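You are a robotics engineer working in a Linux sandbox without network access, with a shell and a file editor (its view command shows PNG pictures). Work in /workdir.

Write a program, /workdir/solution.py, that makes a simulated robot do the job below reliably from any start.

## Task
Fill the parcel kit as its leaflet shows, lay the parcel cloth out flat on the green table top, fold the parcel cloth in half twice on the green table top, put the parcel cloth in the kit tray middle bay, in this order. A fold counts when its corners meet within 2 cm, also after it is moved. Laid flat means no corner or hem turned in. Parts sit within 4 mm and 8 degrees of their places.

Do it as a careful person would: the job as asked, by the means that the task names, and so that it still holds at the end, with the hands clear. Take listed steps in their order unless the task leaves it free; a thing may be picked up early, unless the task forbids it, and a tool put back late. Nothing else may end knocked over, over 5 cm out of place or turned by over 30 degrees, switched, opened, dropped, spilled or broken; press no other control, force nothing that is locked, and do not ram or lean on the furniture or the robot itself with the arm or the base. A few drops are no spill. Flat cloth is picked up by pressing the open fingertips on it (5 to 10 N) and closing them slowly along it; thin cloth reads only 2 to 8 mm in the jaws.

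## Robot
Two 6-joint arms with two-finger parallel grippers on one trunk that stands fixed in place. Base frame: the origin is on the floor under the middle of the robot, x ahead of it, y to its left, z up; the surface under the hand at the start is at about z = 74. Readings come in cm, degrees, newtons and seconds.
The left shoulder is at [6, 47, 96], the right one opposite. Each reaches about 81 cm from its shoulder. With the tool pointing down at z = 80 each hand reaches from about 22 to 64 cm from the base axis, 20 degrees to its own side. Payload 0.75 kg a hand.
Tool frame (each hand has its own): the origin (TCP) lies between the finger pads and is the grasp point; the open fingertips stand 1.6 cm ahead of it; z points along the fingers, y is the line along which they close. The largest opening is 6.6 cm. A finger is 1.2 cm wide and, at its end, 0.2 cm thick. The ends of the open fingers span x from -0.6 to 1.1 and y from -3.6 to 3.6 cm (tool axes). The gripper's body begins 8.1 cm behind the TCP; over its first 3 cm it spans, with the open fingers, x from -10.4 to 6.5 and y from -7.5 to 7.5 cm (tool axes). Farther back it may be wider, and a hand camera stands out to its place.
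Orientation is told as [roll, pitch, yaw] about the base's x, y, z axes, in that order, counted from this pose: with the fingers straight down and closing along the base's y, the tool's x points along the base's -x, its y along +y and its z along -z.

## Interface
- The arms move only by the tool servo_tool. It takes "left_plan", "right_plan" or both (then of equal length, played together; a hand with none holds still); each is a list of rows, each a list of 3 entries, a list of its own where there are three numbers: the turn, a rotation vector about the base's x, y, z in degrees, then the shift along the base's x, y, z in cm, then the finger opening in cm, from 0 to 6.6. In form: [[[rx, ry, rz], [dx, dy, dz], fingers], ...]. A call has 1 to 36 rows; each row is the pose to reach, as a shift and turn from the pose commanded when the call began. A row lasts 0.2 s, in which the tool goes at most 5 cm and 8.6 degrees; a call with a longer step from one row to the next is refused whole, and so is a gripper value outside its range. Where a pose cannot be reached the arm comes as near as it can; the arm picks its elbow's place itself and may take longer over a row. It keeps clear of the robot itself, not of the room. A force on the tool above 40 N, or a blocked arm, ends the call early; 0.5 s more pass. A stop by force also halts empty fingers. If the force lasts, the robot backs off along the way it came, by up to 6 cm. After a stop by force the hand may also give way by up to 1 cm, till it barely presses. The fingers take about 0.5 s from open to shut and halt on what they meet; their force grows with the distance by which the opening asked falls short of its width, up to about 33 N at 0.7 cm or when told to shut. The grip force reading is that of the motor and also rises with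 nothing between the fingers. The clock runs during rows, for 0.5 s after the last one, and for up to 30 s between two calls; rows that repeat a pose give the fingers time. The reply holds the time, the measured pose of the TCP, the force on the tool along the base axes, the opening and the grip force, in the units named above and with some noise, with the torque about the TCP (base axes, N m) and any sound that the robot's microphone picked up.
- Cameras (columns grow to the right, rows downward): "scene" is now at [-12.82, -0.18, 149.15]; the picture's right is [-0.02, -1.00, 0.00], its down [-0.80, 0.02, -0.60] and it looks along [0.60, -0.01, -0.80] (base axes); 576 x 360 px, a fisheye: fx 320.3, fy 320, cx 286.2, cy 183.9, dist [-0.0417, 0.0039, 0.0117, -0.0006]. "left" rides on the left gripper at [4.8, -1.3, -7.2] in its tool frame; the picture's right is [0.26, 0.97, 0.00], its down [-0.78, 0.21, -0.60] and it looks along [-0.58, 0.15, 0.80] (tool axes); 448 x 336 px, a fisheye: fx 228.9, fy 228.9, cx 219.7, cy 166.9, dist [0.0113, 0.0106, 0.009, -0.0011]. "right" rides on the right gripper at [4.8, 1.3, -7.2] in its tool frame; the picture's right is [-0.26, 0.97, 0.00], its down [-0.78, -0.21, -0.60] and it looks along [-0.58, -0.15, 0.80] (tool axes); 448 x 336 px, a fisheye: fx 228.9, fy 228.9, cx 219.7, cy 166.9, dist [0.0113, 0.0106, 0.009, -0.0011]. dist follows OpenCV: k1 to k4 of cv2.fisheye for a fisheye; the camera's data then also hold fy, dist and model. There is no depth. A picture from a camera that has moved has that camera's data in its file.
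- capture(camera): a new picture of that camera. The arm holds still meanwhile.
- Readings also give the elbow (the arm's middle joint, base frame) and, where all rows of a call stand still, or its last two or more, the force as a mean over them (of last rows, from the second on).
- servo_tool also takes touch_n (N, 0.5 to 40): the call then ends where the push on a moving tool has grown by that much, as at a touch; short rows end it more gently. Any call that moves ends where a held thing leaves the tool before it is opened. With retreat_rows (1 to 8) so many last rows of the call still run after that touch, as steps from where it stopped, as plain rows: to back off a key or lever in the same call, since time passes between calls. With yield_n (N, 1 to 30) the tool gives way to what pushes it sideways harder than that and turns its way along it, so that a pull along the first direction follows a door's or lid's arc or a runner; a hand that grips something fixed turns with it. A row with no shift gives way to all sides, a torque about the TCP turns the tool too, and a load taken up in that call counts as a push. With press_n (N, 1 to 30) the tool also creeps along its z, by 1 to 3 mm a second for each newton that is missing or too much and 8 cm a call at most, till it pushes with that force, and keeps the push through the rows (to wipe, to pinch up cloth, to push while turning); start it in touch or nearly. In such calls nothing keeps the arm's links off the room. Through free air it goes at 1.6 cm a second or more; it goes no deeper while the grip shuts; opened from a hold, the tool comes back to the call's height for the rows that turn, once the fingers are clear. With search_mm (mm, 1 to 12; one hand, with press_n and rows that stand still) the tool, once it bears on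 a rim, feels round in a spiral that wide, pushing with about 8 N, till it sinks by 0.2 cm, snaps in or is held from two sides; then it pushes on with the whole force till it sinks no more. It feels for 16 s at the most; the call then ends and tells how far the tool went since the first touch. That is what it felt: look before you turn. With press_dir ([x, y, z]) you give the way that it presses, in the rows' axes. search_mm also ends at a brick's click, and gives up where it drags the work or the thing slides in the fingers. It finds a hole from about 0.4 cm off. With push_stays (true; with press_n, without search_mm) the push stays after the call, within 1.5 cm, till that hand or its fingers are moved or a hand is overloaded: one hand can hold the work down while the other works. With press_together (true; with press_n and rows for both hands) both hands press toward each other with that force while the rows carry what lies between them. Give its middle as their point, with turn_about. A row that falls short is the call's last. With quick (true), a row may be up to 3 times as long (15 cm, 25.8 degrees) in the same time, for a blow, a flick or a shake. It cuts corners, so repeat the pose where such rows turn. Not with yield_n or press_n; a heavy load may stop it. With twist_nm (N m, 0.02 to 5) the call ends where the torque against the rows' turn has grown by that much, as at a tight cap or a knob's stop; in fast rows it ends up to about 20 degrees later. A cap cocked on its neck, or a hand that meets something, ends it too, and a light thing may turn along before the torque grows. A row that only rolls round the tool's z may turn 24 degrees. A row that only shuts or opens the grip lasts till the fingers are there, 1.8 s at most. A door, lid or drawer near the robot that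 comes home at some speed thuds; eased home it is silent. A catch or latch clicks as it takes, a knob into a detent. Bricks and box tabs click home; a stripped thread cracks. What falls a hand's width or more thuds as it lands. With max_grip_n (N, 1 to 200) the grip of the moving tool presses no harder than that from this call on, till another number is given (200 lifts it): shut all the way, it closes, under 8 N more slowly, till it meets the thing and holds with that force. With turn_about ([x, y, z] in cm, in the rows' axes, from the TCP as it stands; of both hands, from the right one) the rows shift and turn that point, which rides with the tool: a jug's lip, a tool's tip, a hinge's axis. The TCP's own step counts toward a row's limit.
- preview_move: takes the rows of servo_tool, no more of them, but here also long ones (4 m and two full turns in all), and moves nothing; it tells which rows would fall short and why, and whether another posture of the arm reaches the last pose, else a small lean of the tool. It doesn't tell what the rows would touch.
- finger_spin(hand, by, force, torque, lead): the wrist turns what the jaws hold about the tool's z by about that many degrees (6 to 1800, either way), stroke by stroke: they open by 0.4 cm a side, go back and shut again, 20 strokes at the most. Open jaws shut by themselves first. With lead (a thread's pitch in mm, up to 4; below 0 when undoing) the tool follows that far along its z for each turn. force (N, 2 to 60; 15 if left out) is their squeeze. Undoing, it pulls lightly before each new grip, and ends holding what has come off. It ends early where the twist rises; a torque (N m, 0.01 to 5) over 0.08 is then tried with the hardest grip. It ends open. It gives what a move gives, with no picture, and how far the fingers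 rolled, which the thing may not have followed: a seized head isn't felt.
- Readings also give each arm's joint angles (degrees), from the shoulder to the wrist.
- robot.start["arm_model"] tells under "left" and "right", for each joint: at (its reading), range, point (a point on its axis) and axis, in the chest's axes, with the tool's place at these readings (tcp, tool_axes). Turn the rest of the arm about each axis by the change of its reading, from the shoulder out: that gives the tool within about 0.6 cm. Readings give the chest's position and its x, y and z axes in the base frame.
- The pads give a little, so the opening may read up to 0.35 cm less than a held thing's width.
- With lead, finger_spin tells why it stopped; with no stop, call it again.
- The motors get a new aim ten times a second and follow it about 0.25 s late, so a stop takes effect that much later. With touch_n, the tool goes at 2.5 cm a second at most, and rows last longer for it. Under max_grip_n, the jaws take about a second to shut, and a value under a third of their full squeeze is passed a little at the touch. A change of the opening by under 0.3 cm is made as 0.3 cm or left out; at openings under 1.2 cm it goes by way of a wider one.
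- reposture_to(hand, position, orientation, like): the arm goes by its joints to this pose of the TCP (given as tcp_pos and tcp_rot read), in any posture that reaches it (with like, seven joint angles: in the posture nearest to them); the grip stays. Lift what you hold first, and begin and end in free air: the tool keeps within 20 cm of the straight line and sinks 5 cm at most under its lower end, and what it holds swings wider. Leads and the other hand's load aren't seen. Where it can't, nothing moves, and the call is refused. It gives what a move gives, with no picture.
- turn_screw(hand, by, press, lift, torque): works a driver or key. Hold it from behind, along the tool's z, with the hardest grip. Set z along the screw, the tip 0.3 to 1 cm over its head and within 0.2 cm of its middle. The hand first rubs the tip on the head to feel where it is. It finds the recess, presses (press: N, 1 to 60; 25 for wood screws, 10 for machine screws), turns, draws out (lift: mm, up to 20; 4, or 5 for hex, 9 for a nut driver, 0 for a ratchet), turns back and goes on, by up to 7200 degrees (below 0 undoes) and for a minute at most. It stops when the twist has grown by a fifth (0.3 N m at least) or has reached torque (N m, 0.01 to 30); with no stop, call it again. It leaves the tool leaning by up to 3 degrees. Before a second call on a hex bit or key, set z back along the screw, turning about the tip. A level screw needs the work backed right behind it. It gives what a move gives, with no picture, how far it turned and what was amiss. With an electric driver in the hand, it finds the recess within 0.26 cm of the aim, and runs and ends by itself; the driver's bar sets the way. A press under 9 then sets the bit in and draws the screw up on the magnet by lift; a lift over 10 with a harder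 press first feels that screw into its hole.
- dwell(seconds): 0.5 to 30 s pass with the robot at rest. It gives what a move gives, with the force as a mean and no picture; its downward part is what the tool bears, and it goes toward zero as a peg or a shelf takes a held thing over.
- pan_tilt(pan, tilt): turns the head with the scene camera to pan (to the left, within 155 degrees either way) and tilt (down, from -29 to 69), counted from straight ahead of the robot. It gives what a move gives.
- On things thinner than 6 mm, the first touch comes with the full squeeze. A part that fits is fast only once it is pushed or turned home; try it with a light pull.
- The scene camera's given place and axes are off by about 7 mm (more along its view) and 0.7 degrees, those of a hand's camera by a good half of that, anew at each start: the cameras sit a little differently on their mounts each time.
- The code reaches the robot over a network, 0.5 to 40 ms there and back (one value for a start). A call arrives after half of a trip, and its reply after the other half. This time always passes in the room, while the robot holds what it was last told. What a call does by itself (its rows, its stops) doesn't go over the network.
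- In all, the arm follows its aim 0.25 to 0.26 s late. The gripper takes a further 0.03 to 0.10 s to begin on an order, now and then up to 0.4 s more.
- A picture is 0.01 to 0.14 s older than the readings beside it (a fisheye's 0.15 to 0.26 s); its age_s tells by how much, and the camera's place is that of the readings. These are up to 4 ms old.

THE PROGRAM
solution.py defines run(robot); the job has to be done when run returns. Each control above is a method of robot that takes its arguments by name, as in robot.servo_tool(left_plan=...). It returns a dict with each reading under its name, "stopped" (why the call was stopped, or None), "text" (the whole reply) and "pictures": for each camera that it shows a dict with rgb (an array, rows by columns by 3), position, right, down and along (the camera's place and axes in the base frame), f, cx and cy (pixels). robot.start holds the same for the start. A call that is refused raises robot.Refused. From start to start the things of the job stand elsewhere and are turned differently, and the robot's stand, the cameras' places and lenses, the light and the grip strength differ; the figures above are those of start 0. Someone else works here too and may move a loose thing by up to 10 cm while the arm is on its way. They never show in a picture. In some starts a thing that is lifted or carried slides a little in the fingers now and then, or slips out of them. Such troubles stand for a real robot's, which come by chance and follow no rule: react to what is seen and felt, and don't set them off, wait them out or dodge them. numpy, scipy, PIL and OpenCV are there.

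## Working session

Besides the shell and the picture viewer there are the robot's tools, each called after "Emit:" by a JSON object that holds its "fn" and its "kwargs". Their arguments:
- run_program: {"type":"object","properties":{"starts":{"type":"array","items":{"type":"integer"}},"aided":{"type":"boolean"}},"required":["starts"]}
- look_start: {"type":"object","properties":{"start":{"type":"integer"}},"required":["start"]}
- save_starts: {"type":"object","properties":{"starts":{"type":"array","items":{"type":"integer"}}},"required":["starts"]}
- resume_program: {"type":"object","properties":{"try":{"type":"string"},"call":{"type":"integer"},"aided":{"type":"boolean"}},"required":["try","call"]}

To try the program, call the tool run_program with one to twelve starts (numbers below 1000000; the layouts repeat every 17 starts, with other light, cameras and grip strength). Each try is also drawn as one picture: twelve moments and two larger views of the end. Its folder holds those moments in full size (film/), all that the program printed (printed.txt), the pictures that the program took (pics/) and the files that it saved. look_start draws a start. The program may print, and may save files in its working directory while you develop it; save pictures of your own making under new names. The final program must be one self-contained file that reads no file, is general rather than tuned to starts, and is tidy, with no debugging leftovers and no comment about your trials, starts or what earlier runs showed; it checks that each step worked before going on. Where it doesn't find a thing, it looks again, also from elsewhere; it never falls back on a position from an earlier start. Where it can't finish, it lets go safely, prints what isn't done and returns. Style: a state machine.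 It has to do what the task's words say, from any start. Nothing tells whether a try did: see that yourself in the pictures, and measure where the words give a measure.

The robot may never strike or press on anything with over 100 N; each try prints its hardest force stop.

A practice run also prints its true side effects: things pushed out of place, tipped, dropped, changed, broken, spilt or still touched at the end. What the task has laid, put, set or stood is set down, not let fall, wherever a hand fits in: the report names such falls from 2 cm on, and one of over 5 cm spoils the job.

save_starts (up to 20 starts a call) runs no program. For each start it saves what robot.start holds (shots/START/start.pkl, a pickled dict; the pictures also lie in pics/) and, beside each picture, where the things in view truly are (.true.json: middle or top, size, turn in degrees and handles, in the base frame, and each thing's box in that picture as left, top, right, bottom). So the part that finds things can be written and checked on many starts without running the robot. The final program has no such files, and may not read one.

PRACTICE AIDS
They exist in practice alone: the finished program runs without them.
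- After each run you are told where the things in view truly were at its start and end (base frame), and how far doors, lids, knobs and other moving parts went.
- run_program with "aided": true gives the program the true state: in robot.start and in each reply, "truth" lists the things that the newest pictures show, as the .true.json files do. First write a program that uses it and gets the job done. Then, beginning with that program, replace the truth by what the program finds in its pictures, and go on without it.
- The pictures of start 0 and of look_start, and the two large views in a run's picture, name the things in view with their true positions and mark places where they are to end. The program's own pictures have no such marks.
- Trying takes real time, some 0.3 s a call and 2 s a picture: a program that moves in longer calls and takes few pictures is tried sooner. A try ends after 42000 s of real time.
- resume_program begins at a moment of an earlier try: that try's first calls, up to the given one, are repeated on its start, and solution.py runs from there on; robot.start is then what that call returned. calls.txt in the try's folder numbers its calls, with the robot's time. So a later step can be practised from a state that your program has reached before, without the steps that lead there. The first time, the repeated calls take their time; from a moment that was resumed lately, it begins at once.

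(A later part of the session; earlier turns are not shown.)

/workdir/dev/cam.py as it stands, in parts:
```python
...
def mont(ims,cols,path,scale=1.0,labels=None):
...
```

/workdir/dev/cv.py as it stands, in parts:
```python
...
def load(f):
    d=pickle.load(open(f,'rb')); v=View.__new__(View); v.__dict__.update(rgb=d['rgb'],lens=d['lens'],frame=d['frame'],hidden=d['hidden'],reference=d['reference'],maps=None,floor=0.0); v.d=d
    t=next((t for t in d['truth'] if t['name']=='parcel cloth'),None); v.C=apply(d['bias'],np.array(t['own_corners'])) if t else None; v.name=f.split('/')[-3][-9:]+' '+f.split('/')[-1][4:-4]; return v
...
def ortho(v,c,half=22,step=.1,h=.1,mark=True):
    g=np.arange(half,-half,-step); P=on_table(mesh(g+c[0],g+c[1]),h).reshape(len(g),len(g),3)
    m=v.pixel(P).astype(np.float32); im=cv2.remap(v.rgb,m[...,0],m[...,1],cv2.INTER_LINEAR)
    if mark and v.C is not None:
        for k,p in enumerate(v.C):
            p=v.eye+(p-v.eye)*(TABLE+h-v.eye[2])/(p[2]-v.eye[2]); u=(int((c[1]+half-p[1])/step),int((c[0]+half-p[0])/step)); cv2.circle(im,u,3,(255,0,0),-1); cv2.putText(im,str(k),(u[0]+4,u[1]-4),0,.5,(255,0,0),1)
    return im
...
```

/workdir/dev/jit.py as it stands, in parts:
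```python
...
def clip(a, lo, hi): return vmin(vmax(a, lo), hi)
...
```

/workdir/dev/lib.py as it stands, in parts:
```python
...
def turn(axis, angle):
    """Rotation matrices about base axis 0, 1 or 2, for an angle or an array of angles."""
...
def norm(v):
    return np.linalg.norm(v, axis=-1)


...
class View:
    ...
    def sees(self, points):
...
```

View /workdir/pics/a.png

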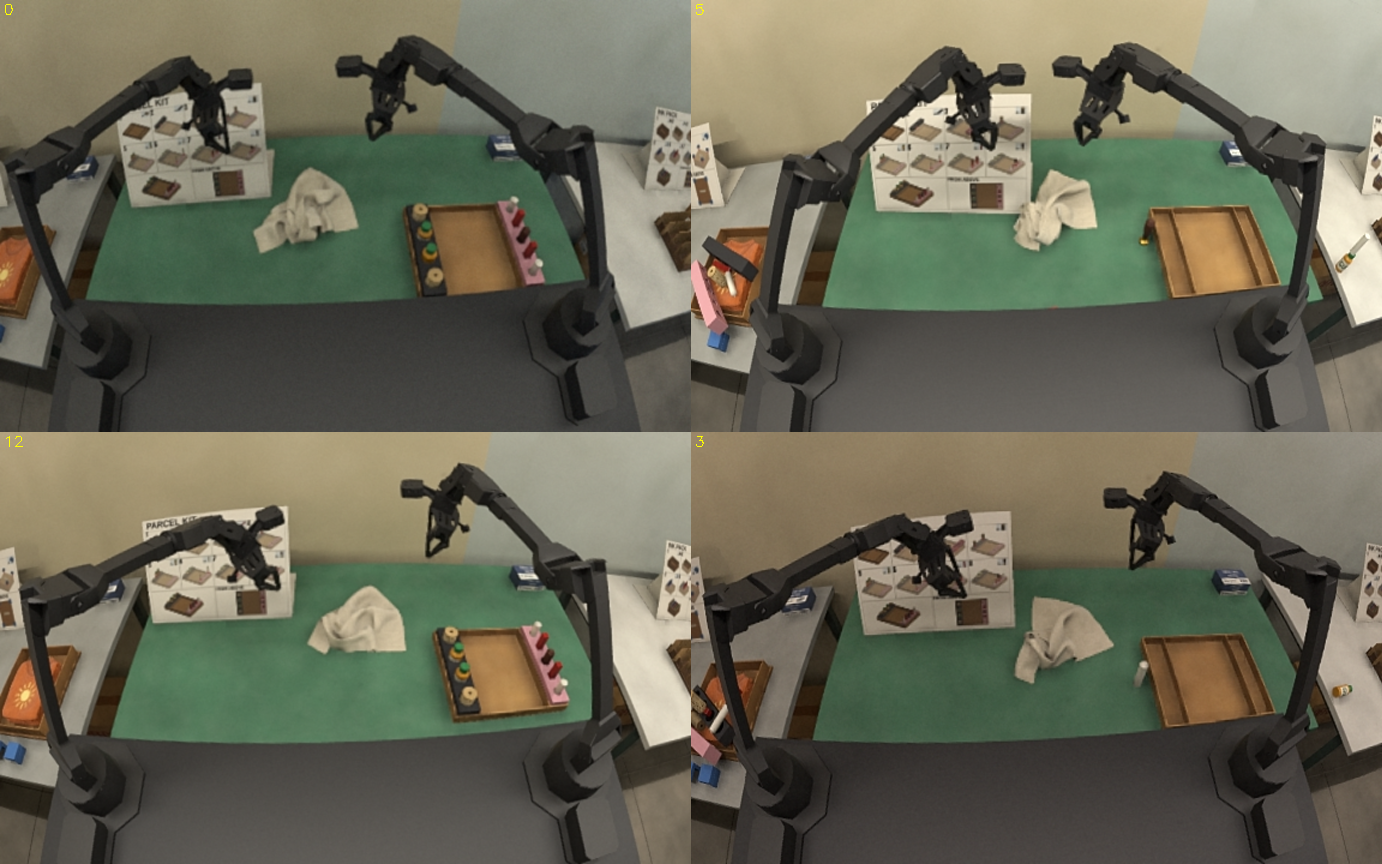

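```bash
cd /workdir/dev; cat t46.py; ls -la /tmp/heaps.pkl; cat fake.py | head -120; cat t22.py
```

```text
from cv import *
H=pickle.load(open('/tmp/heaps.pkl','rb')); by={}
for h in H: by[int(h[0].split('start')[1])%17]=h
ims=[];names=[]
for l in sorted(by):
    run,o,vs,C=by[l]; c=C[0]+(2,0,0); R=7; st=R/120
    hv=[v for v in vs if v.d['arm'] and v.sees(C[0][None])[0]]
    v=min(hv,key=lambda v:norm(v.eye-C[0]))
    im=ortho(v,c,R,st,.1,False)[:240,:240].astype(np.float32); hi=np.percentile(im.mean(-1),97); im=np.ascontiguousarray(np.uint8(np.clip((im/hi)**1.8*245,0,255)))
    U=lambda p:(int(round((c[1]+R-p[1])/st)),int(round((c[0]+R-p[0])/st)))
    for p in o.rim: cv2.circle(im,U(p),0,(0,0,255))
    cv2.circle(im,U(C[0]),2,(255,0,0),-1)
    ims.append(im); names.append('L%d %s e%s'%(l,[w.d['arm'][0] for w in hv],(v.eye-C[0]).round().astype(int)))
mont(ims,6,'/workdir/pics/a.png',1,names)
-rw-r--r-- 1 agent agent 293504206 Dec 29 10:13 /tmp/heaps.pkl
# kinematic stand-in for the robot, to catch coding errors
import sys,pickle,json; sys.path.insert(0,'/workdir/dev')
import dbg; dbg.ECHO[0]=True
import numpy as np
def make(G,s,filled=True):
    import t11
    for k in ('Rig','Finder','Kit','View','LEAFLET','Heap','Chart'): setattr(t11,k,G[k])
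    rig,f,kit=t11.build(s); start=rig.robot.start
    truth=json.load(open(f'/workdir/shots/{s}/pics/000_scene.true.json'))['things']
    from scipy.spatial.transform import Rotation as Ro
    class Fake:
        class Refused(Exception): pass
        def __init__(s): s.start=start; s.T={a.name:a.park.copy() for a in rig.arms}; s.w={a.name:6.6 for a in rig.arms}; s.t=0
        def reply(s,**k):
            r=dict(time=s.t,stopped=None,text='',truth=truth,**k)
            for n,T in s.T.items():
                r[n+'_tcp_pos']=T[:3,3].tolist(); r[n+'_tcp_rot']=Ro.from_matrix(T[:3,:3]@G['DOWN']).as_euler('xyz',True).tolist(); r[n+'_gripper_width']=max(s.w[n],.45); r[n+'_contact_force']=[0,0,0]
            return r
        def servo_tool(s,left_plan=None,right_plan=None,**o):
            for n,p in (('left',left_plan),('right',right_plan)):
                if p:
                    assert len(p)<=36
                    a=np.array([[0]*6]+[r[0]+r[1] for r in p]); d=np.diff(a,axis=0); assert G['norm'](d[:,3:]).max()<5.01 and G['norm'](d[:,:3]).max()<8.7
                    s.T[n]=G['pose'](s.T[n][:3,3]+p[-1][1],G['rot'](p[-1][0])@s.T[n][:3,:3]); s.w[n]=p[-1][2]
            s.t+=.5+.2*len(left_plan or right_plan); return s.reply()
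        def capture(s,camera):
            p=dict(start['pictures'][camera])
            if getattr(s,'poly',None) is not None:
                import cv2
                h,w=p['rgb'].shape[:2]; a=getattr(rig,camera,None); F=a.tcp@a.mount if a else G['camera_pose'](p)
                uv=np.stack(np.meshgrid(np.arange(w),np.arange(h)),-1).reshape(-1,1,2).astype(np.float64)
                d=cv2.fisheye.undistortPoints(uv,np.array([[p['f'],0,p['cx']],[0,p['fy'],p['cy']],[0,0,1]]),np.array(p['dist'],float))[:,0]
                d=np.c_[d,np.ones(len(d))]@F[:3,:3].T; P=F[:3,3]+d*((74.15-F[2,3])/np.minimum(d[:,2],-1e-3))[:,None]
                m=np.zeros((2000,2000),np.uint8); cv2.fillPoly(m,[np.int32((np.array(s.poly)[:,:2]+(0,100))*10)],1)
                c=np.clip(np.int32((P[:,:2]+(0,100))*10),0,1999); ins=m[c[:,1],c[:,0]].reshape(h,w,1)
                p['rgb']=np.uint8(np.where(ins,(215,205,180),(85,125,95)))
                if a:
                    v=G['View'](p,F); [v.hide(G['apply'](a.tcp,x)) for x in G['finger_points'](a.width,(1.6,-5,-7))]; p['rgb'][v.hidden>0]=(40,40,36)
            return s.reply(pictures={camera:p})
        def pan_tilt(s,**k): return s.reply()
        def dwell(s,**k): return s.reply()
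    rig.robot=Fake()
    for a in rig.arms: a.command=a.park.copy(); a.trail[:]=0; a.learn=lambda m:None
    job=G['Job'].__new__(G['Job']); job.__init__(rig.robot); job.rig,job.finder,job.kit=rig,f,kit; job.cloth=G['Cloth'](rig,f); f.front=max(17.9,f.tray.T[0,3]-17); f.overview=lambda: None; f.follow=lambda *a: None; rig.robot.truth=truth
    for a in rig.arms+[None]: rig.picture(a)
    while kit.slot and filled:
        sl=kit.slot; t=next(t for t in rig.things if t.shape is not None and getattr(t.shape,'name','')==sl.shape.name and not t.placed); t.T,t.placed,sl.thing=sl.T,True,t
    return job
if __name__=='__main__':
    G={'__name__':'x'}; exec(compile(open('/workdir/solution.py').read(),'/workdir/solution.py','exec'),G)
    for s in eval(sys.argv[1]):
        job=make(G,s); print('==',s,job.STATES[sys.argv[2] if len(sys.argv)>2 else 'finish'](job))
# the cloth states on the kinematic stand-in with a drawn cloth
import sys,time,os; sys.path.insert(0,'/workdir/dev')
import fake,dbg
G={'__name__':'x'}; exec(compile(open('/workdir/solution.py').read(),'/workdir/solution.py','exec'),G); globals().update({k:v for k,v in G.items() if k[0]!='_'})
dbg.ECHO[0]=False; dbg.QUIET[0]=True; L=[]
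G['log']=lambda *a: L.append(a)
def tilts(Ts): return [round(float(np.degrees(np.arccos(-T[2,2])))) for T in Ts or []]
def rect(m,a,b): return np.array([m+s*a/2+t*b/2 for s,t in ((1,1),(1,-1),(-1,-1),(-1,1))])
def step(job,st):
    t0,r0=time.process_time(),job.rig.robot.t
    try: n=job.STATES[st](job)
    except Retry as e: n='RETRY '+str(e)
    return '%s>%s %.0fcpu %.0fs'%(st,n,time.process_time()-t0,job.rig.robot.t-r0)
def got(k,f): 
    r=[f(a) for a in L if a[0]==k]; return dbg.fmt(r)
for s in eval(sys.argv[1]):
    job=fake.make(G,s); R=job.rig.robot; c=job.cloth; print('==',s,'front',job.finder.front,'board %.1f wall %.1f'%(c.board,c.wall),flush=True)
    c.hands.stretch=lambda p:[37,25,41.5,18][s%4] if 'spans' in sys.argv else 36.8
    c.left_behind=lambda *a: False
    f=job.finder.front; least=f+(1.3 if f<20 else 2.5); near=np.clip(c.board-SHORT-4.4,least,max(23,least))
    if 'heap' in sys.argv:
        t=next(t for t in R.truth if t['name']=='parcel cloth'); P=np.array(t['corners']+t['own_corners'])[:,:2]; R.poly=cv2.convexHull(np.float32(P))[:,0]
        step(job,'inspect'); print(step(job,'spread'),got('lay',lambda a:(a[1:8],tilts(a[8])))); L.clear()
    Rz=turn(2,float(s%5-2)*1.5); R.poly=rect(on_table((near+SHORT/2,9.3)),Rz@X*SHORT,Rz@Y*LONG); c.expect(R.poly.mean(0),X*SHORT,Y*LONG); c.tail=X; c.pinched=R.poly; c.spans=[36]
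    if 'again' in sys.argv:
        c.pinched=R.poly[2:]; step(job,'inspect'); print(step(job,'spread'),got('lay',lambda a:(a[1:8],tilts(a[8])))); L.clear()
    if 'smooth' in sys.argv:
        print(step(job,'inspect'),step(job,'smooth'),got('smooth',lambda a:(a[1][0],a[2][0],np.round(a[3],1)))); L.clear()
    if 'fold' in sys.argv:
        c.smoothed=True; step(job,'inspect'); print(' ',step(job,'fold'),got('fold way',lambda a:(a[2],a[3])),end=' '); t=[a[2] for a in L if a[0]=='fold way'][-1]; L.clear()
        R.poly=rect(on_table(t)+(SHORT/4-.8)*X,15*X,42.3*Y); step(job,'inspect'); print(step(job,'fold over'),got('fold over way',lambda a:(a[2],a[3],tilts(a[4]))),end=' '); L.clear()
        if c.folds!=2: continue
        R.poly=rect(on_table(c.expected.mean(0)),15.6*X,21*Y)
        for kind in G.get('KINDS',[0]) if 'kinds' in sys.argv else [0]:
            if kind: G['variant'](kind)
            step(job,'inspect'); print(step(job,'stow'),got('stow way',lambda a:a[2]),got('stow',lambda a:tilts(a[4])),step(job,'check')[:12]); L.clear(); c.expect(R.poly.mean(0),16*X,21*Y)
```

```bash
cd /workdir/dev; cat > t48.py <<'E'
from cv import *
H=pickle.load(open('/tmp/heaps.pkl','rb')); by={}
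for h in H: by[int(h[0].split('start')[1])%17]=h
ims=[];names=[]
def lobe(o,h,deep):
    P=o.chart.xy[o.mask]; d=P@turn(2,h)[:2,0]; return P[d>d.max()-deep].mean(0)
for l in sorted(by):
    run,o,vs,C=by[l]; c=o.middle+(-3,0,0); R=19; st=R/115
    hv=[v for v in vs if v.d['arm'] and v.sees(C[0][None])[0]]
    v=min(hv,key=lambda v:norm(v.eye-C[0]))
    im=ortho(v,c,R,st,.1,False)[:230,:230].astype(np.float32); hi=np.percentile(im.mean(-1),97); im=np.ascontiguousarray(np.uint8(np.clip((im/hi)**1.8*245,0,255)))
    U=lambda p:(int(round((c[1]+R-p[1])/st)),int(round((c[0]+R-p[0])/st)))
    for k in range(4): cv2.circle(im,U(C[k]),2,(255,0,0),-1)
    for h in (150,165,180,-127): cv2.circle(im,U(lobe(o,h,3)),2,{150:(0,0,255),165:(0,200,255),180:(0,255,0),-127:(0,0,255)}[h],-1)
    ims.append(im); names.append('L%d'%l)
mont(ims,6,'/workdir/pics/a.png',1,names)
E
python3 t48.py
```

```text
(no output)
```

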